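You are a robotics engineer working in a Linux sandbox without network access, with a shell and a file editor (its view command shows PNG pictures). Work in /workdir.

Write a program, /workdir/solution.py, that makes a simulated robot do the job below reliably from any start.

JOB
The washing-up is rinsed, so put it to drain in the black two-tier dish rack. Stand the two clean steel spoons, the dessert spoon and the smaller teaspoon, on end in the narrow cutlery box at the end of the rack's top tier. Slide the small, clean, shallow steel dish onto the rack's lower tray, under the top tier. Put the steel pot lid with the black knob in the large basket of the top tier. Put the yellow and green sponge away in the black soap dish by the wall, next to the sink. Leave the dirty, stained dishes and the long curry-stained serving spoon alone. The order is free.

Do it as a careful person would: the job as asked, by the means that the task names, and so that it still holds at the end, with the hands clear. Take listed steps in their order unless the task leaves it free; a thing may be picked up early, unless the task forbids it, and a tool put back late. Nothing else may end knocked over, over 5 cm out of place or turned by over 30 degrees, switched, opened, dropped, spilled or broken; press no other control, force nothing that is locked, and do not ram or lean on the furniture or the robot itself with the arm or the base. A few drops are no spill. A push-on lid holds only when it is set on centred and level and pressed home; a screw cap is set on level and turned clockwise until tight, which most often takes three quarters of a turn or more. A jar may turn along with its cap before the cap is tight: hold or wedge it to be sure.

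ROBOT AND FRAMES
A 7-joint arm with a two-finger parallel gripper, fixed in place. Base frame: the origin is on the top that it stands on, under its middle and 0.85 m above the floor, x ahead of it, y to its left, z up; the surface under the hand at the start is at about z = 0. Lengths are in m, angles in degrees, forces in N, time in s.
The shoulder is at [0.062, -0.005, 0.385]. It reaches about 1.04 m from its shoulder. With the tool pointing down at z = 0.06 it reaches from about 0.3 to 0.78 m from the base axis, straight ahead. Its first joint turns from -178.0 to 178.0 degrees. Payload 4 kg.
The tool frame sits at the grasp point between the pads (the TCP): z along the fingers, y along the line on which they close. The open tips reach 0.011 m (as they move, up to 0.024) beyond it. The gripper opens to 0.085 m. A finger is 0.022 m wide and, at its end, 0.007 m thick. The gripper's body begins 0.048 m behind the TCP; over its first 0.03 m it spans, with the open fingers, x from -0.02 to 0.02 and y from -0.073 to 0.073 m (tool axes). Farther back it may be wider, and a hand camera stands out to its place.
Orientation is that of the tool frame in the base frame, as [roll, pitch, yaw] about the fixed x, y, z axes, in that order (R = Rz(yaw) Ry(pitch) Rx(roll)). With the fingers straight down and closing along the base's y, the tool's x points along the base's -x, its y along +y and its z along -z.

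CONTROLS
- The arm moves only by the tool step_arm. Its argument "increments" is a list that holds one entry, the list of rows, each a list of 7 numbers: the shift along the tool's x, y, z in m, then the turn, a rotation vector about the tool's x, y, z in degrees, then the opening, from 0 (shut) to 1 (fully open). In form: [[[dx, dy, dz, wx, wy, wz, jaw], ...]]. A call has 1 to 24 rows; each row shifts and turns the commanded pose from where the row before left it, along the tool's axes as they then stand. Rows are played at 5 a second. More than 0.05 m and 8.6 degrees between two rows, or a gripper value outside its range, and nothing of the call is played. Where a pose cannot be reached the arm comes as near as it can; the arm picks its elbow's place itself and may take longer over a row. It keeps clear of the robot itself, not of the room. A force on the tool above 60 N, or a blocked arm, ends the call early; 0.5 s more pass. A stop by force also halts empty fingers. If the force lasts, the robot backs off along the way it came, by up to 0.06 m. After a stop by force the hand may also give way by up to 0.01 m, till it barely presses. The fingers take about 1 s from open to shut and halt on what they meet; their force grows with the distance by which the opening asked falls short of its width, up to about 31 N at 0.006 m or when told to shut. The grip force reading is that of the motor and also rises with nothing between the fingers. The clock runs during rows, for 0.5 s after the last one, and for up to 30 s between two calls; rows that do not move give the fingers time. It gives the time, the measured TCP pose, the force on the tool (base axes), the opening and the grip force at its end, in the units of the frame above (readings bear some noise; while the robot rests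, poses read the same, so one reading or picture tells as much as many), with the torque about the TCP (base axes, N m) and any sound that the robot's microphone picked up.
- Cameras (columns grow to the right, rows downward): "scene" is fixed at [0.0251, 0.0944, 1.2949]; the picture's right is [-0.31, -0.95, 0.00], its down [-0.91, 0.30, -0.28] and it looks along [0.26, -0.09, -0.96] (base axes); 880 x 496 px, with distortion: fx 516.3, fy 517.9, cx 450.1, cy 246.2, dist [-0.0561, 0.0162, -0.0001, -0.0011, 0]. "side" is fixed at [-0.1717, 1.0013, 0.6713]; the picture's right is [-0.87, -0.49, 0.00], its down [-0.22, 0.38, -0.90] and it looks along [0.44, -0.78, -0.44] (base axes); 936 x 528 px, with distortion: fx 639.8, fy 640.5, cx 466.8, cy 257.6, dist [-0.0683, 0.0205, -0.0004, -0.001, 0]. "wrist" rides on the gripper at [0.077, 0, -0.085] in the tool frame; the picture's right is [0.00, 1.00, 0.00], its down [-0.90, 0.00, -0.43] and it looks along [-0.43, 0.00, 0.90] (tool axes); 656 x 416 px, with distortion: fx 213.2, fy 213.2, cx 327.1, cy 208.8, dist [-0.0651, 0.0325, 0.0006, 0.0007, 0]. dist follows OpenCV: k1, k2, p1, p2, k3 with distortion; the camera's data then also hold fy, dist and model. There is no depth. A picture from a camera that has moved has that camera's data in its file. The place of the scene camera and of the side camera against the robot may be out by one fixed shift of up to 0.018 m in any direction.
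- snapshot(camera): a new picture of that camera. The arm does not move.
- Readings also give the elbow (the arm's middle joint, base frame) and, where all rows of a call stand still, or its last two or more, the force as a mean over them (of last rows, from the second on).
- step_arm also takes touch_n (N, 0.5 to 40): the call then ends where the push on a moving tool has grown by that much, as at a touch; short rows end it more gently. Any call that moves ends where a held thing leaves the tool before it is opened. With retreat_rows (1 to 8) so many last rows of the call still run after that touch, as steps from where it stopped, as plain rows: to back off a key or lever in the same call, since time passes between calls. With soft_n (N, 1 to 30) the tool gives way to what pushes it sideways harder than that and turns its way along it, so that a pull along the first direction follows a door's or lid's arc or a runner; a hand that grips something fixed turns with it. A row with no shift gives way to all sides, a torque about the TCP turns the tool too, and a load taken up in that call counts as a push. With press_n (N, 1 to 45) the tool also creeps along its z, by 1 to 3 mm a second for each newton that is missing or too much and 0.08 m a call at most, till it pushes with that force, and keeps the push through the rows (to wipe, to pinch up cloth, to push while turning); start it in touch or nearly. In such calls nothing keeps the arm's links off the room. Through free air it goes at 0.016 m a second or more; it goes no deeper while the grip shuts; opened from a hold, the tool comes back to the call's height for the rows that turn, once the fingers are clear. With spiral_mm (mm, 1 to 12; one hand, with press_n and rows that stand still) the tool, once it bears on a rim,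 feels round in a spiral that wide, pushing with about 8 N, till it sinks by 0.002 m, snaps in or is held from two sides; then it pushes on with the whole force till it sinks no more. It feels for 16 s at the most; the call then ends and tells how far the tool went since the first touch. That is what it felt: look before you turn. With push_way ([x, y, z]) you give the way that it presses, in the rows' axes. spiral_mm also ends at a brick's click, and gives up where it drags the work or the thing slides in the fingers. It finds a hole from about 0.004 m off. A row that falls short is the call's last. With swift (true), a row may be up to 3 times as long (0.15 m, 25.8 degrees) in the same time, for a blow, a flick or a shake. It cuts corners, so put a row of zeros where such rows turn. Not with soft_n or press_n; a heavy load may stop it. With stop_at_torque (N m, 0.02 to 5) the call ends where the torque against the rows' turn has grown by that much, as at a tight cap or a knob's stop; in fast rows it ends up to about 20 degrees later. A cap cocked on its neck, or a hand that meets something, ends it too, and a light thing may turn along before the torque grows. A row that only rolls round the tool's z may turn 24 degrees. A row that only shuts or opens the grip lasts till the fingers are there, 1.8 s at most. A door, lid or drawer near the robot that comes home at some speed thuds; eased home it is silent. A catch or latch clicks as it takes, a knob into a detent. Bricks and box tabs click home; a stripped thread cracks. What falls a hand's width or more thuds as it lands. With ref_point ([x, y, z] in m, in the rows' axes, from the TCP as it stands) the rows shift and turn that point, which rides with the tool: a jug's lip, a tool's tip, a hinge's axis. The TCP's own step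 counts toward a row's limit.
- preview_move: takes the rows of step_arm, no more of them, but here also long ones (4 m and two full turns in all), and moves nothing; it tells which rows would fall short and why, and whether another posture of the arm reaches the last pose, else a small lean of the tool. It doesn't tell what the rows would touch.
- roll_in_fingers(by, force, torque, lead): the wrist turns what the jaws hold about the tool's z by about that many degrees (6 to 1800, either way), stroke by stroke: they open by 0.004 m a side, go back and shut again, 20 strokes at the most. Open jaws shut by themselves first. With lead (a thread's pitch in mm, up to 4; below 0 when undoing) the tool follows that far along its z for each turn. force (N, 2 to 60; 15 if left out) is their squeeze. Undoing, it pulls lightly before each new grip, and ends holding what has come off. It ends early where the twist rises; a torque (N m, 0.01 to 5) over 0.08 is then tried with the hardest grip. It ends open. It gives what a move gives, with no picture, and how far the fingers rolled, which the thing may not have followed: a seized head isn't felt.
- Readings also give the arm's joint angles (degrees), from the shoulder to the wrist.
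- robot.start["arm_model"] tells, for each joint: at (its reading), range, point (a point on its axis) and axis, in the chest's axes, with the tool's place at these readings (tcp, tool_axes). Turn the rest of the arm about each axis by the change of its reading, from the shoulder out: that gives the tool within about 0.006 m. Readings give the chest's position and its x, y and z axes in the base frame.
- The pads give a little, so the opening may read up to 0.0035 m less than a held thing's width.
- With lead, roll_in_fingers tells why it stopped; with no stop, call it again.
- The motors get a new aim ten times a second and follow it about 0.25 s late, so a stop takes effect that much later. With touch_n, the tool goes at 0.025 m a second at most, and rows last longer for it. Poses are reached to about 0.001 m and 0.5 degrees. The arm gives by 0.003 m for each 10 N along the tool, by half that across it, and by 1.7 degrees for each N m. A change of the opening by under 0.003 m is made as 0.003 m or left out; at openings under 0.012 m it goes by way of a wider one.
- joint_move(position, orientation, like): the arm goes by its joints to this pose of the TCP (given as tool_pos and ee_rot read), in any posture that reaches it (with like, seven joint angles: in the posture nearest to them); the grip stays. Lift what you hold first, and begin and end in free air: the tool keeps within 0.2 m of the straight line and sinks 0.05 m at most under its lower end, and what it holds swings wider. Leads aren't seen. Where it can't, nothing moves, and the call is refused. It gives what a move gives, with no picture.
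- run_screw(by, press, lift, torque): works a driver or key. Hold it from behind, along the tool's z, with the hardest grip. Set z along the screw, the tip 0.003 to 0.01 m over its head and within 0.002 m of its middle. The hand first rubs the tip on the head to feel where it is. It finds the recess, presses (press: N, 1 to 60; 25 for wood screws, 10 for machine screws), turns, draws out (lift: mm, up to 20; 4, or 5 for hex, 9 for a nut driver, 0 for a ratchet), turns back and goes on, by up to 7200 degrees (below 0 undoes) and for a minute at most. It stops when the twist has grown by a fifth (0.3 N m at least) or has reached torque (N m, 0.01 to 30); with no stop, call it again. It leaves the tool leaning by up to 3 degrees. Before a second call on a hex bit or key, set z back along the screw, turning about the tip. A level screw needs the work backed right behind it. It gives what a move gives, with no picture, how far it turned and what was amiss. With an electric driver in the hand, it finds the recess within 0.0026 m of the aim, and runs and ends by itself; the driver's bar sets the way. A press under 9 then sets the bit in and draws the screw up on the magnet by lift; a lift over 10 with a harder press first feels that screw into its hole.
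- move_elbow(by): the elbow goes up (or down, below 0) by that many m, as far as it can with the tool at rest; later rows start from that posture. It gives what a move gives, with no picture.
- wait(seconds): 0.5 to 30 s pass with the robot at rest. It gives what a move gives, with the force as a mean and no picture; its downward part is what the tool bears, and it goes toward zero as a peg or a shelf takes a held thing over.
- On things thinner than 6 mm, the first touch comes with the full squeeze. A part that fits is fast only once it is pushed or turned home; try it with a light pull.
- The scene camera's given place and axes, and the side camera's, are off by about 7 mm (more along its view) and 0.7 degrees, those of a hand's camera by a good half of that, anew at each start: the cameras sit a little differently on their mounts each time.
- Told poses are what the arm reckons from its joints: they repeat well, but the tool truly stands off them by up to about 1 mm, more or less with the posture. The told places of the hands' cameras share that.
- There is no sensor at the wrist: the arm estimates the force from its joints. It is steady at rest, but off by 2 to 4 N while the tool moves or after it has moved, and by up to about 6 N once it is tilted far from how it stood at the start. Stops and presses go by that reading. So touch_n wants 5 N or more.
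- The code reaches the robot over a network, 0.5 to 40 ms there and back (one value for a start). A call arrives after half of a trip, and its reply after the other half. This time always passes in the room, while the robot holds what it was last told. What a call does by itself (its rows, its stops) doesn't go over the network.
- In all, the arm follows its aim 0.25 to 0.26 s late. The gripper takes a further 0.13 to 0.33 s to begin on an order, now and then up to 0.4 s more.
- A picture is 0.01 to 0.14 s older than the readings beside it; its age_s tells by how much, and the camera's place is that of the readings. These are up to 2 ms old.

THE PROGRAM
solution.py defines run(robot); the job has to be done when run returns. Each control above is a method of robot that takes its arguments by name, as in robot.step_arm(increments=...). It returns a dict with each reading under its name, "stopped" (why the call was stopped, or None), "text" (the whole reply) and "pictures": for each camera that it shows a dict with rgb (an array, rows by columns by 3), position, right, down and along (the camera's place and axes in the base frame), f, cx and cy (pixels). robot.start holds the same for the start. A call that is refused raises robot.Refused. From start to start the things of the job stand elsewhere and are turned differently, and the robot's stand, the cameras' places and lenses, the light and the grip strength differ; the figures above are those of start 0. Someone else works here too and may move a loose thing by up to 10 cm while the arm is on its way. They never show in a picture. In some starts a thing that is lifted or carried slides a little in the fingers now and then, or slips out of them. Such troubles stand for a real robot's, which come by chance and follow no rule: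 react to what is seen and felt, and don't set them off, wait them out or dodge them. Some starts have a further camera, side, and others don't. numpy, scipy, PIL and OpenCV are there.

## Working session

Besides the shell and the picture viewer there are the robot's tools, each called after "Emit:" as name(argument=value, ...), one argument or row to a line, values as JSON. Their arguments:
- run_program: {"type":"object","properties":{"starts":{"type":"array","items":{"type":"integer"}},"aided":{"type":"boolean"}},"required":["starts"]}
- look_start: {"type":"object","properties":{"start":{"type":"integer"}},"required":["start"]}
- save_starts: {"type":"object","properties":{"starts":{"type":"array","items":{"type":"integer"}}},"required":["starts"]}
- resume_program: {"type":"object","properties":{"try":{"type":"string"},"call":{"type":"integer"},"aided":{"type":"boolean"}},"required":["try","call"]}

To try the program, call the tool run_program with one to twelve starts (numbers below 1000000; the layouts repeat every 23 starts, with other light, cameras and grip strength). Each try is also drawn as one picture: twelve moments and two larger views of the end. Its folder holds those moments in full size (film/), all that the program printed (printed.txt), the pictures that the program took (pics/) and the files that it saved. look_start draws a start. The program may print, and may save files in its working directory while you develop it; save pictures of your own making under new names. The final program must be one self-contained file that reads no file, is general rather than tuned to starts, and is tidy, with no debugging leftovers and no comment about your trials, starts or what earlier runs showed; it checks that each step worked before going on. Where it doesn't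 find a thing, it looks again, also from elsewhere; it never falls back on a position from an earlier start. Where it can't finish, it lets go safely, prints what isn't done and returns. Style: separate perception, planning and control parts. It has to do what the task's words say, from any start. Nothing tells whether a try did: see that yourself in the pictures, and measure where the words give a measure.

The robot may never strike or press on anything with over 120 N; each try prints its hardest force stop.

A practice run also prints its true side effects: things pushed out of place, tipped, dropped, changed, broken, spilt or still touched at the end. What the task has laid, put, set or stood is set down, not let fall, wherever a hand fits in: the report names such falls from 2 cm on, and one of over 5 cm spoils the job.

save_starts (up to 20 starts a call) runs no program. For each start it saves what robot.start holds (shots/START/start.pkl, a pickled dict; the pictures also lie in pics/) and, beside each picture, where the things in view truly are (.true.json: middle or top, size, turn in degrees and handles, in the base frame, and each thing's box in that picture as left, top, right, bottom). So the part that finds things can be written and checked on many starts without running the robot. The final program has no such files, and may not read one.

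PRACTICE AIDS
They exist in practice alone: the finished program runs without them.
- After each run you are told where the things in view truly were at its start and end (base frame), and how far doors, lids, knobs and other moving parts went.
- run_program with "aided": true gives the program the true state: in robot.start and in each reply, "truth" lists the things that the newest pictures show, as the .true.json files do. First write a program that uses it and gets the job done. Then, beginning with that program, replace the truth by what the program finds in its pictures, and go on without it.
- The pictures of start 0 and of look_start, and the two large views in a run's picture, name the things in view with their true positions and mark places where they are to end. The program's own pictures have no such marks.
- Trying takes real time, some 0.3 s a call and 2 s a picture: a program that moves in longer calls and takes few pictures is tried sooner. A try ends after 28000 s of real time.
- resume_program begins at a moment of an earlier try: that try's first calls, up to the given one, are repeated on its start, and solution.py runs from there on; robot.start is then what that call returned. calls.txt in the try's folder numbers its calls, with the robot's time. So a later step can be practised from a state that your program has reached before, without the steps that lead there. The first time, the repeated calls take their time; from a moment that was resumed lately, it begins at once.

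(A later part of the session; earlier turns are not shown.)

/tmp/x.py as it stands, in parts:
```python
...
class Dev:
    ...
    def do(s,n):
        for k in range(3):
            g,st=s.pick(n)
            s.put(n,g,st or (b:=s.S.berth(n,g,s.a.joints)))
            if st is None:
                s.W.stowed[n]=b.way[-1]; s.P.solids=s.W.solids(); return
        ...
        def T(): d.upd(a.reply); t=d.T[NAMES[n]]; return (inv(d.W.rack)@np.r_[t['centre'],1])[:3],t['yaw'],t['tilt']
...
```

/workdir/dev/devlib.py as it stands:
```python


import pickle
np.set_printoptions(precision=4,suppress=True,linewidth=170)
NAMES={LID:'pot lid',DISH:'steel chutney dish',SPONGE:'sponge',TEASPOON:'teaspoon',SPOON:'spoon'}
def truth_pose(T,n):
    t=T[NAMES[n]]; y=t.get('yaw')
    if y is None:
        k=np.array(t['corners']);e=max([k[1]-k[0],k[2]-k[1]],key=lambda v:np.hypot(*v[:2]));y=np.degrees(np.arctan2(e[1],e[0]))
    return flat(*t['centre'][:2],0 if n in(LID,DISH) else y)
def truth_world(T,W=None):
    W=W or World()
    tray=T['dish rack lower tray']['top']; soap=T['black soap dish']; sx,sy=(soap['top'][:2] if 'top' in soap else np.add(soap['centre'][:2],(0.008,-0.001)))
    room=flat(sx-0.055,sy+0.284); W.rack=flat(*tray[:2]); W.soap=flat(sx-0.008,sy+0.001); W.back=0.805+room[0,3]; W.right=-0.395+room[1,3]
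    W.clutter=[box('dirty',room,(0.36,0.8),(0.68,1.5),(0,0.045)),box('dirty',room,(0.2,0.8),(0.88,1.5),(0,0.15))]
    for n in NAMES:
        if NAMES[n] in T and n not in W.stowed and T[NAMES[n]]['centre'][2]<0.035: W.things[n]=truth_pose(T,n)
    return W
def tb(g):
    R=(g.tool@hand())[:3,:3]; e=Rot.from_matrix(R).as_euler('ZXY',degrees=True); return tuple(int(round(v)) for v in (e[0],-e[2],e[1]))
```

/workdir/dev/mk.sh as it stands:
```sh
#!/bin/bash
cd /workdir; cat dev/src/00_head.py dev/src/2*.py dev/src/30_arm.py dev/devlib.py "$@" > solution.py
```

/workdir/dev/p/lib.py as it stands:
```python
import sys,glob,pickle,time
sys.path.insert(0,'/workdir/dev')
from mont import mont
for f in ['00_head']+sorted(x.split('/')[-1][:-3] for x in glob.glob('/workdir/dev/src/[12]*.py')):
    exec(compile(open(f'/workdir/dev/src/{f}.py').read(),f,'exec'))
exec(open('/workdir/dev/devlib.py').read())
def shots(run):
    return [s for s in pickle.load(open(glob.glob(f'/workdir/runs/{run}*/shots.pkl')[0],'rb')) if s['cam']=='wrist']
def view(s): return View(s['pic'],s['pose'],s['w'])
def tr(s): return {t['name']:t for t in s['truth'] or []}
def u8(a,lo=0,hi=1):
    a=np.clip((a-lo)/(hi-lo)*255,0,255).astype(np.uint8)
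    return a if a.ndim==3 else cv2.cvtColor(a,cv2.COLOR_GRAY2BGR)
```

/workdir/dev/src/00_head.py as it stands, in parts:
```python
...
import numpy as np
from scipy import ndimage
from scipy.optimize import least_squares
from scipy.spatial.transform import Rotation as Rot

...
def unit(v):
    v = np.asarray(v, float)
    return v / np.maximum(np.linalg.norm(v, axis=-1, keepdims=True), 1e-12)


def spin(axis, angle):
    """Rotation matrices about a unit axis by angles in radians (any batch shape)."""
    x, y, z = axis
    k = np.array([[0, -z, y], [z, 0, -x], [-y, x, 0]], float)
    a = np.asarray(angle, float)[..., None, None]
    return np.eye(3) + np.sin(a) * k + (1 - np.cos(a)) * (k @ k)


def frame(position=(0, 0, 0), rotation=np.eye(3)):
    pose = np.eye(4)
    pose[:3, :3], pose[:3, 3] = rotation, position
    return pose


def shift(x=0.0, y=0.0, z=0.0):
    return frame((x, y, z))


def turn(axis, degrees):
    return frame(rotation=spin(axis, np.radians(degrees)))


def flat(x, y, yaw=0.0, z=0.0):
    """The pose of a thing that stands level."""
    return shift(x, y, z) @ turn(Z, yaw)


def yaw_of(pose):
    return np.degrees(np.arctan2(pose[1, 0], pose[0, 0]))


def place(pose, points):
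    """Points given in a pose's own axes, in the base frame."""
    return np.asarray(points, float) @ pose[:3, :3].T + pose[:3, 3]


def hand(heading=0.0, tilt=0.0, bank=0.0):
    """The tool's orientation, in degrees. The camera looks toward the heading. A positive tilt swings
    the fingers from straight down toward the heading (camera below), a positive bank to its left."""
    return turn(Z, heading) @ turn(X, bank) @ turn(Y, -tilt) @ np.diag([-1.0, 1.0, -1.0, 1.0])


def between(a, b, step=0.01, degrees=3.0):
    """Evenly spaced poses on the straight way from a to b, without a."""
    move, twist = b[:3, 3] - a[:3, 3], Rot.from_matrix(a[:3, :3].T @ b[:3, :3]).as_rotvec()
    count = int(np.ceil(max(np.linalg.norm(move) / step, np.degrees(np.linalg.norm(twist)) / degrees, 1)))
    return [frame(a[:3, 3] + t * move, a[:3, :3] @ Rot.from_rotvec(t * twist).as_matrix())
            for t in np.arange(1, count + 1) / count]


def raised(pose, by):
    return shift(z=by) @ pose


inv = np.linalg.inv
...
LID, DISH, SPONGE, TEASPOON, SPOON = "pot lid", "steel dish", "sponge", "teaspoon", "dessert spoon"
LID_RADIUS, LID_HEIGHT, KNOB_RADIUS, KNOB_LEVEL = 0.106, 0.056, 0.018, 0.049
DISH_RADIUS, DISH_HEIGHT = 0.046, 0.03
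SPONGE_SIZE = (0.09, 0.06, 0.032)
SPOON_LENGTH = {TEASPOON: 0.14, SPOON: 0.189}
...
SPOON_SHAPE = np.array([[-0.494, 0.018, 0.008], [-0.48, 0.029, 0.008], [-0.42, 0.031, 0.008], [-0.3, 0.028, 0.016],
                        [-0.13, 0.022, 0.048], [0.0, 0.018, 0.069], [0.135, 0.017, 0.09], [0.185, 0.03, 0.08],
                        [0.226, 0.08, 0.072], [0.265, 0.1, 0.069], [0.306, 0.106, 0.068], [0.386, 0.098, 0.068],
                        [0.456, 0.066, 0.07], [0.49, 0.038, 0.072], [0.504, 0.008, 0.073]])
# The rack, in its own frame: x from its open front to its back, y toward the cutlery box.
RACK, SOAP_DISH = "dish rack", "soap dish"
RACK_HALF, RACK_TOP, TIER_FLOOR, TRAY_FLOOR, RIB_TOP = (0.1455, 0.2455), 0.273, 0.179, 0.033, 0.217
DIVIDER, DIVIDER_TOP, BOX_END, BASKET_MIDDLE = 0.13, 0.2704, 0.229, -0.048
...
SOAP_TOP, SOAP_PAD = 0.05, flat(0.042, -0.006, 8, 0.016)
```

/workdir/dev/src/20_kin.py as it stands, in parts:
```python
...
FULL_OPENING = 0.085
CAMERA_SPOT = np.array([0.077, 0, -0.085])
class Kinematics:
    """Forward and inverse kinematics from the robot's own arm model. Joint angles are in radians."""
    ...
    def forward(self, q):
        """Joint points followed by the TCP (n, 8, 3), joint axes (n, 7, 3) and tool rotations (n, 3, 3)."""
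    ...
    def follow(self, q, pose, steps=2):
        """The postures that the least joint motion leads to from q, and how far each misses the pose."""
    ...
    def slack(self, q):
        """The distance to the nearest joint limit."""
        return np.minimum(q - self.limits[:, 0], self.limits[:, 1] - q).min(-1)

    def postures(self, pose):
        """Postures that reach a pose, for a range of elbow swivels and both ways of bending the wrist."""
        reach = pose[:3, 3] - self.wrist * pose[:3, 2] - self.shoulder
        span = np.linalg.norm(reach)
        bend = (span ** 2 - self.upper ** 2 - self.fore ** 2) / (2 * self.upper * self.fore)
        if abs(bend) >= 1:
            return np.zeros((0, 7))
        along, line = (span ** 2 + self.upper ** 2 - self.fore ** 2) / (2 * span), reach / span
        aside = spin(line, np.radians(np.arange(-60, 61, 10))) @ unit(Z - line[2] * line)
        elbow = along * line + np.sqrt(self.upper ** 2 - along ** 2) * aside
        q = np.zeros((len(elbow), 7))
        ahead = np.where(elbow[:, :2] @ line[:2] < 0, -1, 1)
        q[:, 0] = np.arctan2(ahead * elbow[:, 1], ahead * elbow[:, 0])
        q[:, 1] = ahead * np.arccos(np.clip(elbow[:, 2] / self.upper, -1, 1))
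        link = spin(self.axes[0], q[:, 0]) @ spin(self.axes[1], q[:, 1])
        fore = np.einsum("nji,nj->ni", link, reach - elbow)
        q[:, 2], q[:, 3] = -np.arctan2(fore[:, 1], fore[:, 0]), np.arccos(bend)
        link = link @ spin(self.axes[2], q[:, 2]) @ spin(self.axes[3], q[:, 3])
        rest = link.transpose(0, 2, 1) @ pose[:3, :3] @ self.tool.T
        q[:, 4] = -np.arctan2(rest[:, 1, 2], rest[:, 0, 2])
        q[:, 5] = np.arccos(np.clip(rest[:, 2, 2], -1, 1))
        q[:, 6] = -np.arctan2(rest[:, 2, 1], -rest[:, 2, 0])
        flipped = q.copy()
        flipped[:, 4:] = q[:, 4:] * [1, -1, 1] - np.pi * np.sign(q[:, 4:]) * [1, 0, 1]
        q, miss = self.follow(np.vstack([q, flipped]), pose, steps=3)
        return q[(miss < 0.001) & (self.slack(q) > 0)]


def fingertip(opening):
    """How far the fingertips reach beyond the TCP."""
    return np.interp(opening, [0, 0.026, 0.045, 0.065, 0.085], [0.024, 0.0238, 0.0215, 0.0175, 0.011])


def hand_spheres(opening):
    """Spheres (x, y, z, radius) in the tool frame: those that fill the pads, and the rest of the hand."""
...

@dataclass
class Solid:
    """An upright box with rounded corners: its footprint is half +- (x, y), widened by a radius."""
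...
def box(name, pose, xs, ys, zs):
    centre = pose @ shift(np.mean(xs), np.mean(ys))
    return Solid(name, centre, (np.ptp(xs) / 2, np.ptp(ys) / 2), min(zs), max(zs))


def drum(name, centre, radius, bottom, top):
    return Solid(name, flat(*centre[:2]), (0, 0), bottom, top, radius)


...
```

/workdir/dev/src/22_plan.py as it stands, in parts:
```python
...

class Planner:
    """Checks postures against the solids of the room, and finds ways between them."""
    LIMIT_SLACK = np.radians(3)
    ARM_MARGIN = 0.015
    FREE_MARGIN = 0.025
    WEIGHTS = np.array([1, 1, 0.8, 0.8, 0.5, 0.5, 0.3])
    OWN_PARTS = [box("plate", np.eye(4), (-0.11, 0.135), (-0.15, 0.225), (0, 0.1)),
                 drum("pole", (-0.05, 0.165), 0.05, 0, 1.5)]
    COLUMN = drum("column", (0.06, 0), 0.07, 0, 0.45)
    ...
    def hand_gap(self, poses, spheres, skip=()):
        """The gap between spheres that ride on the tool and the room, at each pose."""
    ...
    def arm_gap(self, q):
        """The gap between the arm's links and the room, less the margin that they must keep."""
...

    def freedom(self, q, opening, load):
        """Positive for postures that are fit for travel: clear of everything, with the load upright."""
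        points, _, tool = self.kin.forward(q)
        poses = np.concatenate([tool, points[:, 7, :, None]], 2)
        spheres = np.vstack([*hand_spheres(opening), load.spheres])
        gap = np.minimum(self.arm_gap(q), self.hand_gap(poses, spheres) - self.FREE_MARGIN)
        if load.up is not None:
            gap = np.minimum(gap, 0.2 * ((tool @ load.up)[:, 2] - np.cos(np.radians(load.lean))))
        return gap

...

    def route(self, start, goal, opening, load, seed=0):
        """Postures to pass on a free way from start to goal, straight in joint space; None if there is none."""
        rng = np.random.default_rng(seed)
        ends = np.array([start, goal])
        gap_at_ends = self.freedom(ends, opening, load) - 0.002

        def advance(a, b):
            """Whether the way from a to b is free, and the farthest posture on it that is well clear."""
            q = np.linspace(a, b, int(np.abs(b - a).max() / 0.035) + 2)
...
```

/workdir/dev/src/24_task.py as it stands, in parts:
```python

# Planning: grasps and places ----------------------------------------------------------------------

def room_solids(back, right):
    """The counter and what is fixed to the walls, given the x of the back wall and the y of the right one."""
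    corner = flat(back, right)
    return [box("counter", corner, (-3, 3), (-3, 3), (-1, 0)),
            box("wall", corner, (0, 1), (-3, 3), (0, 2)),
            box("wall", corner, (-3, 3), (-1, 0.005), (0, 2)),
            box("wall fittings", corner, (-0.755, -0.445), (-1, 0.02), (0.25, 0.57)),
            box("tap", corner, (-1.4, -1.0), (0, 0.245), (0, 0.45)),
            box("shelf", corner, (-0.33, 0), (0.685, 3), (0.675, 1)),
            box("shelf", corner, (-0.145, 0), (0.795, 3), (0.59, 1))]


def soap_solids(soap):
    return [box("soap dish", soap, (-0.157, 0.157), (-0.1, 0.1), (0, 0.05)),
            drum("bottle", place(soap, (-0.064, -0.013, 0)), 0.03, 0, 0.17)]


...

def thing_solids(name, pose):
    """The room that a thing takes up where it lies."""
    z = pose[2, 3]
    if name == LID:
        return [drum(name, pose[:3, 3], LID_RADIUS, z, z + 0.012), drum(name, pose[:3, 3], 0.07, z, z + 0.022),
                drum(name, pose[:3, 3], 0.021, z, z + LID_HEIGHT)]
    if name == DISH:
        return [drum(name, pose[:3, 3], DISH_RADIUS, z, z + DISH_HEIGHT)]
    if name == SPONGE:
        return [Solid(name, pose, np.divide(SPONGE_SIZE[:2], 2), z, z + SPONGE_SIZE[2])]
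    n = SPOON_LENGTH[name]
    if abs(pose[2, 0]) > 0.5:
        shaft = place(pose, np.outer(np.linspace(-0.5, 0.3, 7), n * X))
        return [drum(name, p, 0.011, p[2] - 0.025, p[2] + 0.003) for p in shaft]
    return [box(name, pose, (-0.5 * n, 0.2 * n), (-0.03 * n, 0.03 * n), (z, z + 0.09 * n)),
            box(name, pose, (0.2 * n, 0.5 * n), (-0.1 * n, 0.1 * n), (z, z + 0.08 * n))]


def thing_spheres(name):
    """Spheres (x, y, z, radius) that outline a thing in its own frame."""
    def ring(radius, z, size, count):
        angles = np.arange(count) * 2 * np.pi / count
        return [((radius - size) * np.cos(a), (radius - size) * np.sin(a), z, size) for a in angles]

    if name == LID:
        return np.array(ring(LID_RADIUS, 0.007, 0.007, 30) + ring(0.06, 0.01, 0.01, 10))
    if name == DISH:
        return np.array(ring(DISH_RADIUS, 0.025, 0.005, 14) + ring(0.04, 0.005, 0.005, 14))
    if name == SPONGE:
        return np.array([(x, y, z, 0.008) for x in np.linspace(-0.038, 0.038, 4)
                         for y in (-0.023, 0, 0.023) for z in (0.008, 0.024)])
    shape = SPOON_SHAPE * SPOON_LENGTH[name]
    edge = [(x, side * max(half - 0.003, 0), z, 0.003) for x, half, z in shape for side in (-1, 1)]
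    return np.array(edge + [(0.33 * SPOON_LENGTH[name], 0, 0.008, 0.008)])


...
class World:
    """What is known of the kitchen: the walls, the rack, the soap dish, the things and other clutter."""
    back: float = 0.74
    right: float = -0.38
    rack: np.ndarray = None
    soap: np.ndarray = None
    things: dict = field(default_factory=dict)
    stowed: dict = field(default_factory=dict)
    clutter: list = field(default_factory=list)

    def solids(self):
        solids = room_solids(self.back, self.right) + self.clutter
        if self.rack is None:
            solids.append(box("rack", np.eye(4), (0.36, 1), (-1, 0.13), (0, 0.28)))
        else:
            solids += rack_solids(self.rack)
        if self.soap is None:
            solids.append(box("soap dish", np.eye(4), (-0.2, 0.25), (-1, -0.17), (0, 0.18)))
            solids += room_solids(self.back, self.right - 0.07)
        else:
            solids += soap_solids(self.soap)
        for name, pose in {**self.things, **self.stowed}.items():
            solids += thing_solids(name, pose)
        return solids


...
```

```bash
cd /workdir && cp -r dev/src dev/src_v1 && python3 - <<'EOF'
s=open('dev/src/00_head.py').read()
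s=s.replace('''def place(pose, points):''','''def wrapped(degrees):
    return (degrees + 180) % 360 - 180


def place(pose, points):''')
s=s.replace('''def raised(pose, by):''','''def through(poses, step=0.01, degrees=3.0):
    """Evenly spaced poses on the straight ways through some poses."""
    return [poses[0]] + [pose for a, b in zip(poses, poses[1:]) for pose in between(a, b, step, degrees)]


def raised(pose, by):''').replace("np.degrees(np.linalg.norm(twist)) / degrees, 1)))","np.degrees(np.linalg.norm(twist)) / degrees, 1) - 1e-6))")
s=s.replace("from scipy import ndimage\nfrom scipy.optimize import least_squares\n","")
open('dev/src/00_head.py','w').write(s)

s=open('dev/src/20_kin.py').read()
s=s.replace('''"""Postures that reach a pose, for a range of elbow swivels and both ways of bending the wrist."""''','''"""Postures that reach a pose, for a range of elbow swivels; the wrist always bends the same way."""''')
s=s.replace('''        flipped = q.copy()
        flipped[:, 4:] = q[:, 4:] * [1, -1, 1] - np.pi * np.sign(q[:, 4:]) * [1, 0, 1]
        q, miss = self.follow(np.vstack([q, flipped]), pose, steps=3)
''','''        q, miss = self.follow(q, pose, steps=3)
''').replace("np.arange(-60, 61, 10)","np.arange(-63, 64, 7)")
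open('dev/src/20_kin.py','w').write(s)

s=open('dev/src/22_plan.py').read()
s="\n\n"+s[s.index("class Planner:"):]
a=s.index("    def freedom(self"); b=s.index("    def route(self")
s=s[:a]+'''    def freedom(self, q, opening):
        """Positive for postures in which the arm and the empty hand are well clear of everything."""
        points, _, tool = self.kin.forward(q)
        poses = np.concatenate([tool, points[:, 7, :, None]], 2)
        return np.minimum(self.arm_gap(q), self.hand_gap(poses, np.vstack(hand_spheres(opening))) - self.FREE_MARGIN)

    def straight(self, q, poses, slack=LIMIT_SLACK):
        """Follows straight tool moves through the poses from each posture in q. Returns the postures
        that manage it within the limits and clear of the room, and how cramped they get, from 0 to 1."""
        first = last = np.atleast_2d(q)
        cramp = np.zeros(len(first))
        for pose in through(poses, 0.04, 8):
            if not len(first):
                break
            moved, miss = self.kin.follow(last, pose)
            spare, gap = np.minimum(self.kin.slack(moved), moved[:, 5]), self.arm_gap(moved)
            good = (miss < 0.002) & (spare > slack) & (gap > -0.005) & (np.abs(moved - last).max(1) < 0.45)
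            cramp = np.max([cramp, 1 - spare / 0.3, 1 - gap / 0.03], 0)
            first, last, cramp = first[good], moved[good], cramp[good]
        return first, cramp

    def entries(self, start, poses):
        """Postures at the first pose from which the tool can go straight through the rest, and their costs:
        for joint travel from the start, a swivelled elbow and being cramped. The cheapest come first."""
        q, cramp = self.straight(self.kin.postures(poses[0]), poses)
        cost = 0.1 * np.abs(q - start) @ self.WEIGHTS + 0.3 * np.abs(q[:, 2]) + 1.5 * cramp ** 2
        return q[np.argsort(cost)], np.sort(cost)

'''+s[b:]
s=s.replace("def route(self, start, goal, opening, load, seed=0)","def route(self, start, goal, opening, seed=0)").replace("opening, load)","opening)")
open('dev/src/22_plan.py','w').write(s)

s=open('dev/src/24_task.py').read()
s=s.replace('''box("wall", corner, (-3, 3), (-1, 0.005), (0, 2)),
            box("wall fittings", corner, (-0.755, -0.445), (-1, 0.02), (0.25, 0.57)),
            box("tap", corner, (-1.4, -1.0), (0, 0.245), (0, 0.45)),
            box("shelf", corner, (-0.33, 0), (0.685, 3), (0.675, 1)),
            box("shelf", corner, (-0.145, 0), (0.795, 3), (0.59, 1))]''','''box("wall", corner, (-3, 3), (-1, 0.008), (0, 2)),
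            box("wall fittings", corner, (-0.752, -0.442), (-1, 0.028), (0.25, 0.57)),
            box("tap", corner, (-1.4, -1.0), (0, 0.253), (0, 0.45)),
            box("shelf", corner, (-0.327, 0), (0.693, 3), (0.675, 1)),
            box("shelf", corner, (-0.142, 0), (0.803, 3), (0.59, 1))]''').replace("(-0.1, 0.1), (0, 0.05)),","(-0.1, 0.1), (0, SOAP_TOP)),")
s=s.replace("right: float = -0.38","right: float = -0.388")
a=s.index("def thing_solids"); b=s.index("def thing_spheres")
s=s[:a]+'''def footing(name, pose):
    """The level frame on the ground under a thing, which may lie askew or upside down."""
    spheres = thing_spheres(name)
    lowest = (place(pose, spheres[:, :3])[:, 2] - spheres[:, 3]).min()
    return flat(*pose[:2, 3], yaw_of(pose), lowest if lowest > 0.008 else 0)


def thing_solids(name, pose):
    """The room that a thing takes up."""
    level = footing(name, pose)
    centre, z = level[:3, 3], level[2, 3]
    if name == LID:
        return [drum(name, centre, radius, z, z + height)
                for radius, height in ((LID_RADIUS, 0.012), (0.07, 0.022), (0.021, LID_HEIGHT))]
    if name == DISH:
        return [drum(name, centre, DISH_RADIUS, z, z + DISH_HEIGHT)]
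    if name == SPONGE:
        return [Solid(name, level, np.divide(SPONGE_SIZE[:2], 2), z, z + SPONGE_SIZE[2])]
    n = SPOON_LENGTH[name]
    if abs(pose[2, 0]) > 0.5:
        shaft = place(pose, np.outer(np.linspace(-0.5, 0.3, 7), n * X))
        return [drum(name, p, 0.011, p[2] - 0.025, p[2] + 0.003) for p in shaft]
    return [box(name, level, (-0.5 * n, 0.2 * n), (-0.03 * n, 0.03 * n), (z, z + 0.12 * n)),
            box(name, level, (0.2 * n, 0.5 * n), (-0.1 * n, 0.1 * n), (z, z + 0.1 * n))]


'''+s[b:]
a=s.index("    def ring(radius, z, size, count):"); b=s.index("    if name == SPONGE:\n        return np.array([(x, y, z, 0.008)")
s=s[:a]+'''    def beads(radius, z, size, count):
        return np.c_[ring(radius - size, z, count), np.full(count, size)]

    if name == LID:
        return np.vstack([beads(LID_RADIUS, 0.007, 0.007, 30), beads(0.06, 0.01, 0.01, 10)])
    if name == DISH:
        return np.vstack([beads(DISH_RADIUS, 0.025, 0.005, 14), beads(0.04, 0.005, 0.005, 14)])
'''+s[b:]
s=s[:s.index("@dataclass\nclass Grasp:")]
open('dev/src/24_task.py','w').write(s.replace("# Planning: grasps and places ----------------------------------------------------------------------","# Planning: the kitchen ----------------------------------------------------------------------------").rstrip()+"\n")
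EOF
cat > dev/src/26_moves.py <<'EOF'


# Planning: grasps, places and the ways between them -----------------------------------------------

@dataclass
class Grasp:
    """The tool's pose in a thing's frame, the openings before and in the grip, and how awkward it is.
    Grasps of the same kind differ only by a turn that leaves the thing looking the same."""
    tool: np.ndarray
    opening: float
    closed: float
    cost: float
    kind: tuple

    def load(self, name):
        """The spheres that outline the held thing, in the tool frame."""
        spheres = thing_spheres(name)
        return np.c_[place(inv(self.tool), spheres[:, :3]), spheres[:, 3]]


@dataclass
class Berth:
    """The poses that a thing passes on its way to rest, and the solids that it may touch there."""
    way: list
    rests_on: tuple
    cost: float = 0.0

    def tool_poses(self, grasp):
        """The tool along the way to the thing's rest, and then drawn back from it."""
        poses = [pose @ grasp.tool for pose in self.way]
        return poses + [poses[-1] @ shift(z=-0.045)]


@dataclass
class Transfer:
    """One move of a thing: the grasp, the tool's poses from above the thing to the berth, and the
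    postures to begin in. It is final unless the thing is only laid down to be taken anew."""
    grasp: Grasp
    carry: list
    berth: Berth
    postures: np.ndarray

    @property
    def final(self):
        return "counter" not in self.berth.rests_on


LIFT = 0.07
SPOON_GRIP = {TEASPOON: -0.32, SPOON: -0.18}


def pinch(spot, orientation, depth, lowest=None, opening=0.0):
    """The tool's pose with the point that lies `depth` along it at a spot. With `lowest`, the pose is
    lifted or lowered so that the lowest corner of the fingertips is at that height."""
    tool = shift(*spot) @ orientation @ shift(z=-depth)
    if lowest is not None:
        corners = [(x, y * (opening / 2 + 0.005), fingertip(opening)) for x in (-0.011, 0.011) for y in (-1, 1)]
        tool = raised(tool, lowest - place(tool, corners)[:, 2].min())
    return tool


def grasps(name, pose, final):
    """Ways to take a thing, the best first. More of them will do where it is only moved on the counter."""
    found = []
    if name == LID:
        for heading, tilt in itertools.product(range(0, 360, 30), (0, -15, -30, -45)):
            found.append(Grasp(pinch((0, 0, KNOB_LEVEL), hand(heading, tilt), 0.008), 0.07, 0, -tilt / 10, (tilt,)))
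    elif name == DISH:
        for heading, side, tilt in itertools.product(range(0, 360, 20), (-1, 1), (50,) if final else (0, -25)):
            tool = pinch((0, side * 0.042, 0.027), hand(0, tilt, -side * 10), 0.009 if final else 0.006)
            found.append(Grasp(turn(Z, heading) @ raised(tool, 0.002 * final), 0.026, 0, abs(tilt) / 25, (tilt, side)))
    elif name == SPONGE:
        ways = (itertools.product((0, -15, 15, -30), (0,), (0,)) if final else
                itertools.product((0, -15, 15, -30, 30, -45, -60), (0, -12, 12), (0, -15, 15)))
        for (tilt, bank, skew), end in itertools.product(ways, (0, 180)):
            tool = pinch((0, 0, 0.016), hand(end + skew, tilt, bank), 0.006, 0.002, 0.06)
            cost = abs(tilt) / 30 + abs(bank) / 8 + abs(skew) / 10
            found.append(Grasp(tool, FULL_OPENING, 0.035, cost, (tilt, bank, skew)))
    else:
        ways = (itertools.product((SPOON_GRIP[name],), (180,), (-30, -20, -40)) if final else
                itertools.product((-0.1, 0.05, -0.3), (0, 180), (0, -15, 15, -30, 30, -45, -60)))
        for along, heading, tilt in ways:
            spot = place(inv(footing(name, pose)) @ pose, spoon_point(name, along)) * [1, 1, 0]
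            cost = abs(tilt + 28) / 20 if final else abs(tilt) / 20 + 6 * abs(along + 0.1)
            found.append(Grasp(pinch(spot, hand(heading, tilt), 0.02, 0.0003, 0.022), 0.022, 0, cost, (along, heading, tilt)))
    to_thing = inv(pose) @ footing(name, pose)
    return sorted((replace(grasp, tool=to_thing @ grasp.tool) for grasp in found), key=lambda grasp: grasp.cost)


def leaning_spoon(name, grasp, rack, x):
    """The way of a spoon into the cutlery box. It stands on the tip of its bowl, square to the end wall,
    and leans on that wall just a little, so that its foot does not slide."""
    def axes(line, side):
        side = unit(side - (side @ line) * line)
        return np.stack([line, side, np.cross(line, side)], 1)

    height, gap = RACK_TOP - TIER_FLOOR, 0.007
    foot = 0.03 if grasp.tool[2, 2] < 0 else 0.035
    tip, shaft = spoon_point(name, 0.5), spoon_point(name, 0.5 - height / SPOON_LENGTH[name])
    standing = frame((x, BOX_END - foot, TIER_FLOOR), axes(unit([0, foot - gap, height]), X))
    rest = rack @ standing @ inv(frame(tip, axes(unit(shaft - tip), grasp.tool[:3, 1])))
    inward = frame(-0.012 * rack[:3, 1]) @ rest
    return [raised(inward, height + 0.022), raised(inward, 0.035), raised(rest, 0.018), rest]


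def berths(name, grasp, world):
    """Ways to put a thing where the job wants it, when it is held in a certain grasp."""
    found, rack = [], world.rack
    held_yaw = yaw_of(grasp.tool @ hand())
    if name == LID:
        for heading in range(0, 360, 30):
            rest = rack @ flat(0, BASKET_MIDDLE, heading - held_yaw, RIB_TOP)
            found.append(Berth([raised(rest, 0.085), rest], ("ribs",)))
    elif name == DISH:
        for depth, y, heading in itertools.product((-0.066, -0.074), np.arange(-0.12, 0.17, 0.04), (-45, -30, -15, 0)):
            rest = rack @ flat(depth, y, heading - held_yaw, TRAY_FLOOR)
            back, out = -(rest @ grasp.tool)[:3, 2], -rack[:3, 0]
            offsets = (0.05 * back + 0.03 * out + 0.01 * Z, 0.028 * back, 0.008 * back, 0 * back)
            found.append(Berth([frame(offset) @ rest for offset in offsets], ("tray floor", "tray rim"),
                               -150 * (depth + 0.066) - 2 * y))
    elif name == SPONGE:
        for end, skew in itertools.product((0, 180), (0, -15, 15, -30, 30, 90)):
            rest = world.soap @ SOAP_PAD @ flat(-0.003, 0.005, end + skew - yaw_of(SOAP_PAD))
            found.append(Berth([raised(rest, 0.065), rest], ("soap dish",), abs(skew) / 30))
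    else:
        for x in np.arange(-0.093, 0.06, 0.012):
            cost = 30 * abs(x + (0.093 if name == TEASPOON else 0.021))
            found.append(Berth(leaning_spoon(name, grasp, rack, x), ("tier floor",), cost))
    return sorted(found, key=lambda berth: berth.cost)


def stages(name, pose):
    """Places on the open counter where a thing can be laid to be taken anew, the handiest first."""
    found, lying = [], inv(footing(name, pose)) @ pose
    yaws = {LID: range(0, 360, 90), DISH: range(0, 360, 90), SPONGE: range(0, 360, 45)}.get(name, (90, 60, 120))
    for x, y, yaw in itertools.product(np.arange(0.26, 0.55, 0.07), np.arange(0.3, 0.55, 0.07), yaws):
        rest = flat(x, y, yaw) @ lying
        cost = 8 * np.hypot(x - 0.38, y - 0.42) + (abs(yaw - 90) / 60 if name in SPOON_LENGTH else 0)
        found.append(Berth([raised(rest, 0.06), rest], ("counter",), cost))
    return sorted(found, key=lambda berth: berth.cost)


def lanes(name, lifted, entry, world):
    """Ways for the tool to carry a thing round the rack, as low as can be: lists of gates (x, y, z, part
    of the tilting done). Every gate may be left out."""
    front, end = place(world.rack, (-RACK_HALF[0], RACK_HALF[1], 0))[:2]
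    (x, y, high), low = entry[:3, 3], lifted[2, 3] + 0.01
    if name == LID:
        stops = [[(front - 0.07, end + 0.2, low, 0)],
                 [(front - dx, end + dy, high, 0) for dx in (0, 0.07, 0.14) for dy in (0.13, 0.2)]]
    elif name == DISH:
        stops = [[(0.3, end + 0.25, low, 0)],
                 [(front - dx, end + dy, low, 0) for dx in (0.06, 0.1, 0.14) for dy in (0.05, 0.13)]]
    elif name == SPONGE:
        stops = [[(front - dx, end + 0.1, low, 0) for dx in (0.1, 0.14)],
                 [(front - dx, y + 0.08, high, 0) for dx in (0.11, 0.15, 0.2)]]
    else:
        stops = [[(x - dx, end + dy, low, 0.1) for dx in (0, 0.12) for dy in (0.2, 0.3)],
                 [(x - dx, end + 0.15, high - 0.02, part) for dx in (0, 0.1) for part in (0.7, 1)]]
    return [[gate for gate in lane if gate] for lane in itertools.product(*([None] + gates for gates in stops))]


def swing_between(a, b):
    """By how many degrees the line on which the fingers close turns about the vertical from a to b."""
    return wrapped(yaw_of(b @ turn(Z, 90)) - yaw_of(a @ turn(Z, 90)))


def carried(lifted, entry, gates, swing, early):
    """The tool's poses along a lane. It swings evenly on the way or, if early, by the first gate."""
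    keys = np.array([(*lifted[:3, 3], 0), *gates, (*entry[:3, 3], 1)])
    way = np.r_[0, np.cumsum(np.linalg.norm(np.diff(keys[:, :3], axis=0), axis=1) + 1e-6)]
    keys = np.c_[keys, swing * np.minimum(way / way[1 if early else -1], 1)]
    tilt = Rot.from_matrix((inv(turn(Z, swing) @ lifted) @ entry)[:3, :3]).as_rotvec()
    per_row = [0.035] * 3 + [7.5 / (np.degrees(np.linalg.norm(tilt)) + 1e-6), 7.5]
    rows = [keys[:1]]
    for a, b in zip(keys, keys[1:]):
        steps = np.abs(b - a) / per_row
        rows.append(np.linspace(a, b, int(max(np.linalg.norm(steps[:3]), np.linalg.norm(steps[3:]))) + 2)[1:])
    rows = np.vstack(rows)
    poses = np.tile(np.eye(4), (len(rows), 1, 1))
    poses[:, :3, 3] = rows[:, :3]
    poses[:, :3, :3] = spin(Z, np.radians(rows[:, 4])) @ lifted[:3, :3] @ Rot.from_rotvec(rows[:, 3:4] * tilt).as_matrix()
    return list(poses)


class Strategy:
    """Chooses views, grasps and places that the arm can reach without touching anything else."""
    CLOSE_MARGIN = 0.004

    def __init__(self, planner, world):
        self.planner, self.world = planner, world

    def gap(self, poses, spheres, skip=()):
        """The least gap between the room and spheres that ride on the tool through the poses."""
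        at_end = self.planner.hand_gap(poses[-1:], spheres, skip).min()
        return at_end if at_end < 0 else self.planner.hand_gap(through(poses), spheres, skip).min()

    def judge(self, poses, opening, start, skip, pads_skip):
        """The cost of taking the hand through the poses, or None if it cannot be done."""
        pads, body = hand_spheres(opening)
        gap = self.gap(poses[:-1] if len(poses) > 2 else poses, body, skip)
        if gap > self.CLOSE_MARGIN:
            gap = min(gap, self.gap(poses, pads, skip + pads_skip))
        if gap <= self.CLOSE_MARGIN:
            return None
        costs = self.planner.entries(start, poses)[1]
        return 60 * max(0.015 - gap, 0) + costs[0] + 1 / len(costs) if len(costs) else None

    def viewpoint(self, eye, heading, start, tilt=-12):
        """A tool pose in free air that puts the camera at a point, or near it, with about that heading and tilt."""
        spheres = np.vstack(hand_spheres(FULL_OPENING))
        toward = unit((np.array([0.35, 0.3, 0]) - eye) * [1, 1, 0])
        for by, aside, more in itertools.product((0, 0.03, 0.06, 0.1), (0, 25, -25, 60, -60, 100, -100), (0, 17, -13)):
            pose = shift(*(eye + by * toward)) @ hand(heading + aside, tilt + more) @ shift(*-CAMERA_SPOT)
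            if self.planner.hand_gap([pose], spheres)[0] > 0.03 and len(self.planner.entries(start, [pose])[0]):
                return pose
        return None

    @staticmethod
    def workable(options, extra_cost, count):
        """Up to so many (cost, index) of the options that will do. Options come cheapest first, and those
        that cost much more than the first one that will do are not tried."""
        found = []
        for index, option in enumerate(options):
            if found and option.cost > options[found[0][1]].cost + (1.5 if len(found) < count else 0.01):
                break
            extra = extra_cost(option)
            if extra is not None:
                found.append((option.cost + extra, index))
        return sorted(found)[:count]

    def pick_cost(self, name, pose, grasp, start):
        grip = pose @ grasp.tool
        return self.judge([raised(grip, LIFT), grip], grasp.opening, start, (name,), ("counter",))

    def berth_cost(self, name, berth, grasp, start):
        poses = berth.tool_poses(grasp)
        margin = 0.03 if "counter" in berth.rests_on else 0.001
        if self.gap(poses[:-1], grasp.load(name), (name, *berth.rests_on)) < margin:
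            return None
        return self.judge(poses, grasp.opening, start, (name,), berth.rests_on)

    def connect(self, name, pose, grasp, berth, start):
        """A transfer with this grasp and berth by the lowest and shortest lane that works, or None."""
        grip, ending = pose @ grasp.tool, berth.tool_poses(grasp)
        lifted, spheres = raised(grip, LIFT), np.vstack([*hand_spheres(grasp.opening), grasp.load(name)])
        short, options = swing_between(lifted, ending[0]), []
        for gates in [[]] if "counter" in berth.rests_on else lanes(name, lifted, ending[0], self.world):
            for swing, early in itertools.product((short, short - 360 * np.sign(short)), (False, True)):
                if abs(swing) < 280 and (gates or not early):
                    carry = carried(lifted, ending[0], gates, swing, early)
                    gaps = self.planner.hand_gap(carry, spheres, (name,))
                    if gaps.min() > min(0.012, gaps[0] - 0.001, gaps[-1] - 0.001):
                        risk = sum(0.01 + 0.1 * p[2, 3] for p in carry) + 20 * np.maximum(0.03 - gaps, 0).sum()
                        options.append((risk, swing, carry))
        misses = dict.fromkeys((swing for _, swing, _ in options), 0)
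        for _, swing, carry in sorted(options, key=lambda option: option[0]):
            if misses[swing] < 6:
                postures, _ = self.planner.entries(start, [lifted, grip, *carry, *ending])
                if len(postures) > 1:
                    return Transfer(grasp, carry, berth, postures)
                misses[swing] += 1
        return None

    def transfers(self, name, pose, start, final):
        """Transfers of a thing to its place or else to the open counter, the best first."""
        options = grasps(name, pose, final)
        pairs, open_berths = [], {}
        for cost, index in self.workable(options, lambda grasp: self.pick_cost(name, pose, grasp, start), 8):
            grasp = options[index]
            places = berths(name, grasp, self.world) if final else stages(name, pose)
            kind = grasp.kind if final else index
            if kind not in open_berths:
                open_berths[kind] = self.workable(places, lambda b: self.berth_cost(name, b, grasp, start), 6 if final else 2)
            for extra, berth in ((extra, places[i]) for extra, i in open_berths[kind]):
                swing = swing_between(pose @ grasp.tool, berth.way[0] @ grasp.tool)
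                pairs.append((cost + extra + abs(swing) / 120, grasp, berth))
        for _, grasp, berth in sorted(pairs, key=lambda pair: pair[0])[:8]:
            transfer = self.connect(name, pose, grasp, berth, start)
            if transfer is not None:
                yield transfer

    def plan(self, name, start):
        """The next transfer for a thing, or None if there is none."""
        pose = self.world.things[name]
        for transfer in self.transfers(name, pose, start, final=True):
            return transfer
        for transfer in itertools.islice(self.transfers(name, pose, start, final=False), 3):
            if next(self.transfers(name, transfer.berth.way[-1], start, final=True), None):
                return transfer
        return None
EOF
python3 - <<'EOF'
s=open('/workdir/dev/src/00_head.py').read()
s=s.replace('''# The rack, in its own frame''','''# How a spoon can come to rest: hollow side up, rolled to either side, or upside down.
SPOON_RESTS = {name: [np.eye(4), turn(X, 17), turn(X, -17), shift(z=0.105 * length) @ turn(Y, 4) @ turn(X, 180)]
               for name, length in SPOON_LENGTH.items()}
# The rack, in its own frame''')
s+='''

def spoon_point(name, along):
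    """The point of a spoon's shaft or rim that lies so many lengths from its middle toward its tip."""
    return SPOON_LENGTH[name] * np.array([along, 0, np.interp(along, SPOON_SHAPE[:, 0], SPOON_SHAPE[:, 2])])
'''
open('/workdir/dev/src/00_head.py','w').write(s)
s=open('/workdir/dev/devlib.py').read()
s=s.replace("W.back=0.805+room[0,3]; W.right=-0.395+room[1,3]","W.back=0.802+room[0,3]; W.right=-0.403+room[1,3]")
open('/workdir/dev/devlib.py','w').write(s)
EOF
cat > dev/p/plan.py <<'EOF'
exec(open('/workdir/dev/p/lib.py').read())
import json
def load(i):
    st=pickle.load(open(f'/workdir/shots/{i}/start.pkl','rb')); T={}
    for c in st['pictures']:
        for t in json.load(open(f'/workdir/shots/{i}/pics/000_{c}.true.json'))['things']: T[t['name']]=t
    return Kinematics(st),truth_world(T)
q=np.radians([40,40,0,80,0,60,0])
def desc(n,W,t):
    c=np.array(t.carry); r=inv(W.rack)@t.berth.way[-1]
    return f"{len(c)}r{len(t.postures)}p"+('' if t.final else 'STAGE')+(f"@{r[0,3]:.3f}" if n in SPOON_LENGTH and t.final else f"@{r[0,3]:.3f},{r[1,3]:.2f},{yaw_of(t.berth.way[-1]@t.grasp.tool@hand()):.0f}" if n==DISH and t.final else '')
if __name__=='__main__':
  for i in map(int,sys.argv[1:]):
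    K,W=load(i); P=Planner(K); S=Strategy(P,W); o=[]
    for n in NAMES:
        P.solids=W.solids(); t0=time.time(); t=S.plan(n,q)
        if t is None: o.append(f'NONE({time.time()-t0:.0f}s)'); del W.things[n]; continue
        x=desc(n,W,t)
        if not t.final: W.things[n]=t.berth.way[-1]; P.solids=W.solids(); t=S.plan(n,q); x+='>'+desc(n,W,t)
        o.append(x+f'({time.time()-t0:.0f}s)')
        del W.things[n]; W.stowed[n]=t.berth.way[-1]
    print(i,*o,flush=True)
EOF
export OMP_NUM_THREADS=1 OPENBLAS_NUM_THREADS=1; python3 dev/p/plan.py 0 1 2 3 > /tmp/a.txt 2>&1 & python3 dev/p/plan.py 4 5 6 7; wait; cat /tmp/a.txt
```

```text
4 31r13p(1s) NONE(2s) 33r6p(0s) NONE(5s) NONE(4s)
5 24r15p(0s) NONE(2s) 31r4p(0s) NONE(5s) NONE(4s)
6 25r16p(1s) NONE(7s) 17r19pSTAGE>25r18p(2s) NONE(5s) NONE(4s)
7 26r13p(1s) NONE(2s) 31r5p(0s) NONE(4s) NONE(4s)
0 26r13p(1s) NONE(2s) 33r8p(0s) NONE(4s) NONE(6s)
1 NONE(7s) NONE(2s) 6r19pSTAGE>29r18p(5s) NONE(4s) 33r4p@-0.021(1s)
2 27r14p(1s) NONE(2s) NONE(0s) NONE(4s) 23r3p@-0.021(2s)
3 24r17p(0s) NONE(2s) 32r2p(0s) NONE(4s) NONE(3s)
```

```bash
cd /workdir && cat > dev/p/dg.py <<'EOF'
exec(open('/workdir/dev/p/plan.py').read().split("if __name__")[0])
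K,W=load(int(sys.argv[1])); P=Planner(K); S=Strategy(P,W); P.solids=W.solids(); print(W.rack[:2,3])
def why(q,poses):
    out=[]
    for q0 in q:
        last=q0[None]; seq=through(poses,.04,8); r='ok'
        for i,p in enumerate(seq):
            m,miss=K.follow(last,p); sl=np.minimum(m-K.limits[:,0],K.limits[:,1]-m)[0]
            if miss[0]>.002: r='miss'
            elif sl.min()<P.LIMIT_SLACK: r=f'q{sl.argmin()+1}'
            elif m[0,5]<P.LIMIT_SLACK: r='flip'
            elif P.arm_gap(m)[0]<-.005: r='gap'
            elif abs(m-last).max()>.45: r='jump'
            if r!='ok': r+=f'@{i}/{len(seq)}'; break
            last=m
        out.append(r)
    return out
for n in (DISH,TEASPOON):
    pose=W.things[n]; G=grasps(n,pose,True); pk=S.workable(G,lambda g:S.pick_cost(n,pose,g,q),8); print(n,pose[:2,3],yaw_of(pose).round())
    for c,i in pk[:4]:
        g=G[i]; Q=P.entries(q,[pose@g.tool])[0]; print('  pick',round(c,2),g.kind,round(yaw_of(pose@g.tool@hand())),len(Q),np.degrees(Q[0]).round())
    if not pk: continue
    g=G[pk[0][1]]; B=berths(n,g,W); bs=S.workable(B,lambda b:S.berth_cost(n,b,g,q),6)
    for c,i in bs[:4]:
        b=B[i]; Q=P.entries(q,b.tool_poses(g))[0]; print('  berth',round(c,2),(inv(W.rack)@b.way[-1])[:2,3],round(yaw_of(b.way[-1]@g.tool@hand())),len(Q),np.degrees(Q[0]).round(),np.degrees(Q[:,2]).round())
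    if not bs:
        for b in B[:3]: e=b.tool_poses(g); print('   ',S.gap(e[:-1],g.load(n),(n,*b.rests_on)),why(K.postures(e[0]),e))
        continue
    b=B[bs[0][1]]; e=b.tool_poses(g); L=raised(pose@g.tool,LIFT)
    for gates in lanes(n,L,e[0],W)[-2:]:
        c=carried(L,e[0],gates,swing_between(L,e[0]),False); print('   gap',P.hand_gap(c,np.vstack([*hand_spheres(g.opening),g.load(n)]),(n,)).min().round(3),*why(K.postures(L),c+e))
EOF
python3 dev/p/dg.py 0; python3 dev/p/dg.py 4
```

```text
[ 0.581 -0.138]
steel dish [0.241 0.405] 0.0
  pick 2.21 (50, 1) -168 19 [ 37.  72.   0.  82. -36.  70.  -6.]
  pick 2.23 (50, 1) -148 19 [ 43.  77.   0.  65. -24.  84.  -6.]
  pick 2.24 (50, 1) 172 17 [ 33.  69.   0.  99. -54.  57.   1.]
  pick 2.24 (50, -1) 128 18 [ 36.  71.   0.  86. -55.  62. -37.]
    -0.016041632853448392 ['ok', 'ok', 'ok', 'ok', 'ok', 'ok', 'ok', 'ok', 'ok', 'ok', 'ok', 'ok', 'ok', 'ok', 'ok', 'ok', 'ok', 'ok', 'ok']
    -0.012582507096230985 ['ok', 'ok', 'ok', 'ok', 'ok', 'ok', 'ok', 'ok', 'ok', 'ok', 'ok', 'ok', 'ok', 'ok', 'ok', 'ok', 'ok', 'ok', 'ok']
    -0.004313301406800747 ['ok', 'ok', 'ok', 'ok', 'ok', 'ok', 'ok', 'ok', 'ok', 'ok', 'ok', 'ok', 'ok', 'ok', 'ok', 'ok', 'ok', 'ok', 'ok']
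teaspoon [0.446 0.535] -144.0
[ 0.586 -0.138]
steel dish [0.214 0.362] 0.0
  pick 2.2 (50, 1) -148 19 [ 42.  73.   0.  78. -24.  76.  -1.]
  pick 2.22 (50, 1) -168 18 [ 35.  70.   0.  93. -36.  64.  -0.]
  pick 2.22 (50, -1) 148 19 [ 40.  72.   0.  81. -41.  69. -35.]
  pick 2.23 (50, 1) -128 19 [ 49.  77.   0.  65. -14.  87.   2.]
    -0.016025889776647092 ['ok', 'ok', 'ok', 'ok', 'ok', 'ok', 'ok', 'ok', 'ok', 'ok', 'ok', 'ok', 'ok', 'ok', 'ok', 'ok', 'ok', 'ok', 'ok']
    -0.012601304911077024 ['ok', 'ok', 'ok', 'ok', 'ok', 'ok', 'ok', 'ok', 'ok', 'ok', 'ok', 'ok', 'ok', 'ok', 'ok', 'ok', 'ok', 'ok', 'ok']
    -0.004780273996293545 ['ok', 'ok', 'ok', 'ok', 'ok', 'ok', 'ok', 'ok', 'ok', 'ok', 'ok', 'ok', 'ok', 'ok', 'ok', 'ok', 'ok', 'ok', 'ok']
teaspoon [0.488 0.561] 111.0
  pick 0.32 (-0.32, 180, -30) -69 19 [ 36.  72.  -0.  63. -43.  45. 106.]
  pick 0.6 (-0.32, 180, -20) -69 19 [ 40.  71.  -0.  59. -27.  46.  89.]
  pick 0.85 (-0.32, 180, -40) -69 19 [ 32.  74.   0.  65. -57.  49. 121.]
  berth 1.19 [-0.093   0.2091] -90 9 [ 63.  56.  43.  73.  32. 100.  61.] [43. 35. 50. 26. 58. 65. 71. 18.  9.]
  berth 1.58 [-0.081   0.2091] -90 9 [ 62.  57.  42.  71.  32. 100.  62.] [42. 50. 34. 57. 26. 64. 71. 18.  9.]
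  berth 1.97 [-0.069   0.2091] -90 9 [ 60.  58.  42.  68.  33. 101.  63.] [42. 49. 57. 34. 64. 71. 26. 17.  9.]
  berth 2.37 [-0.057   0.2091] -90 9 [61. 61. 49. 66. 28. 99. 68.] [49. 41. 56. 63. 33. 70. 25. 17.  9.]
   gap 0.011 gap@10/30 gap@11/30 gap@11/30 ok ok ok ok ok ok ok ok ok ok ok ok q6@18/30 q6@16/30 q6@15/30 q6@15/30
   gap 0.012 gap@9/33 gap@10/33 gap@11/33 ok ok ok ok ok ok q6@18/33 q6@18/33 q6@18/33 q6@17/33 q6@17/33 q6@16/33 q6@16/33 q6@16/33 q6@15/33 q6@15/33
```

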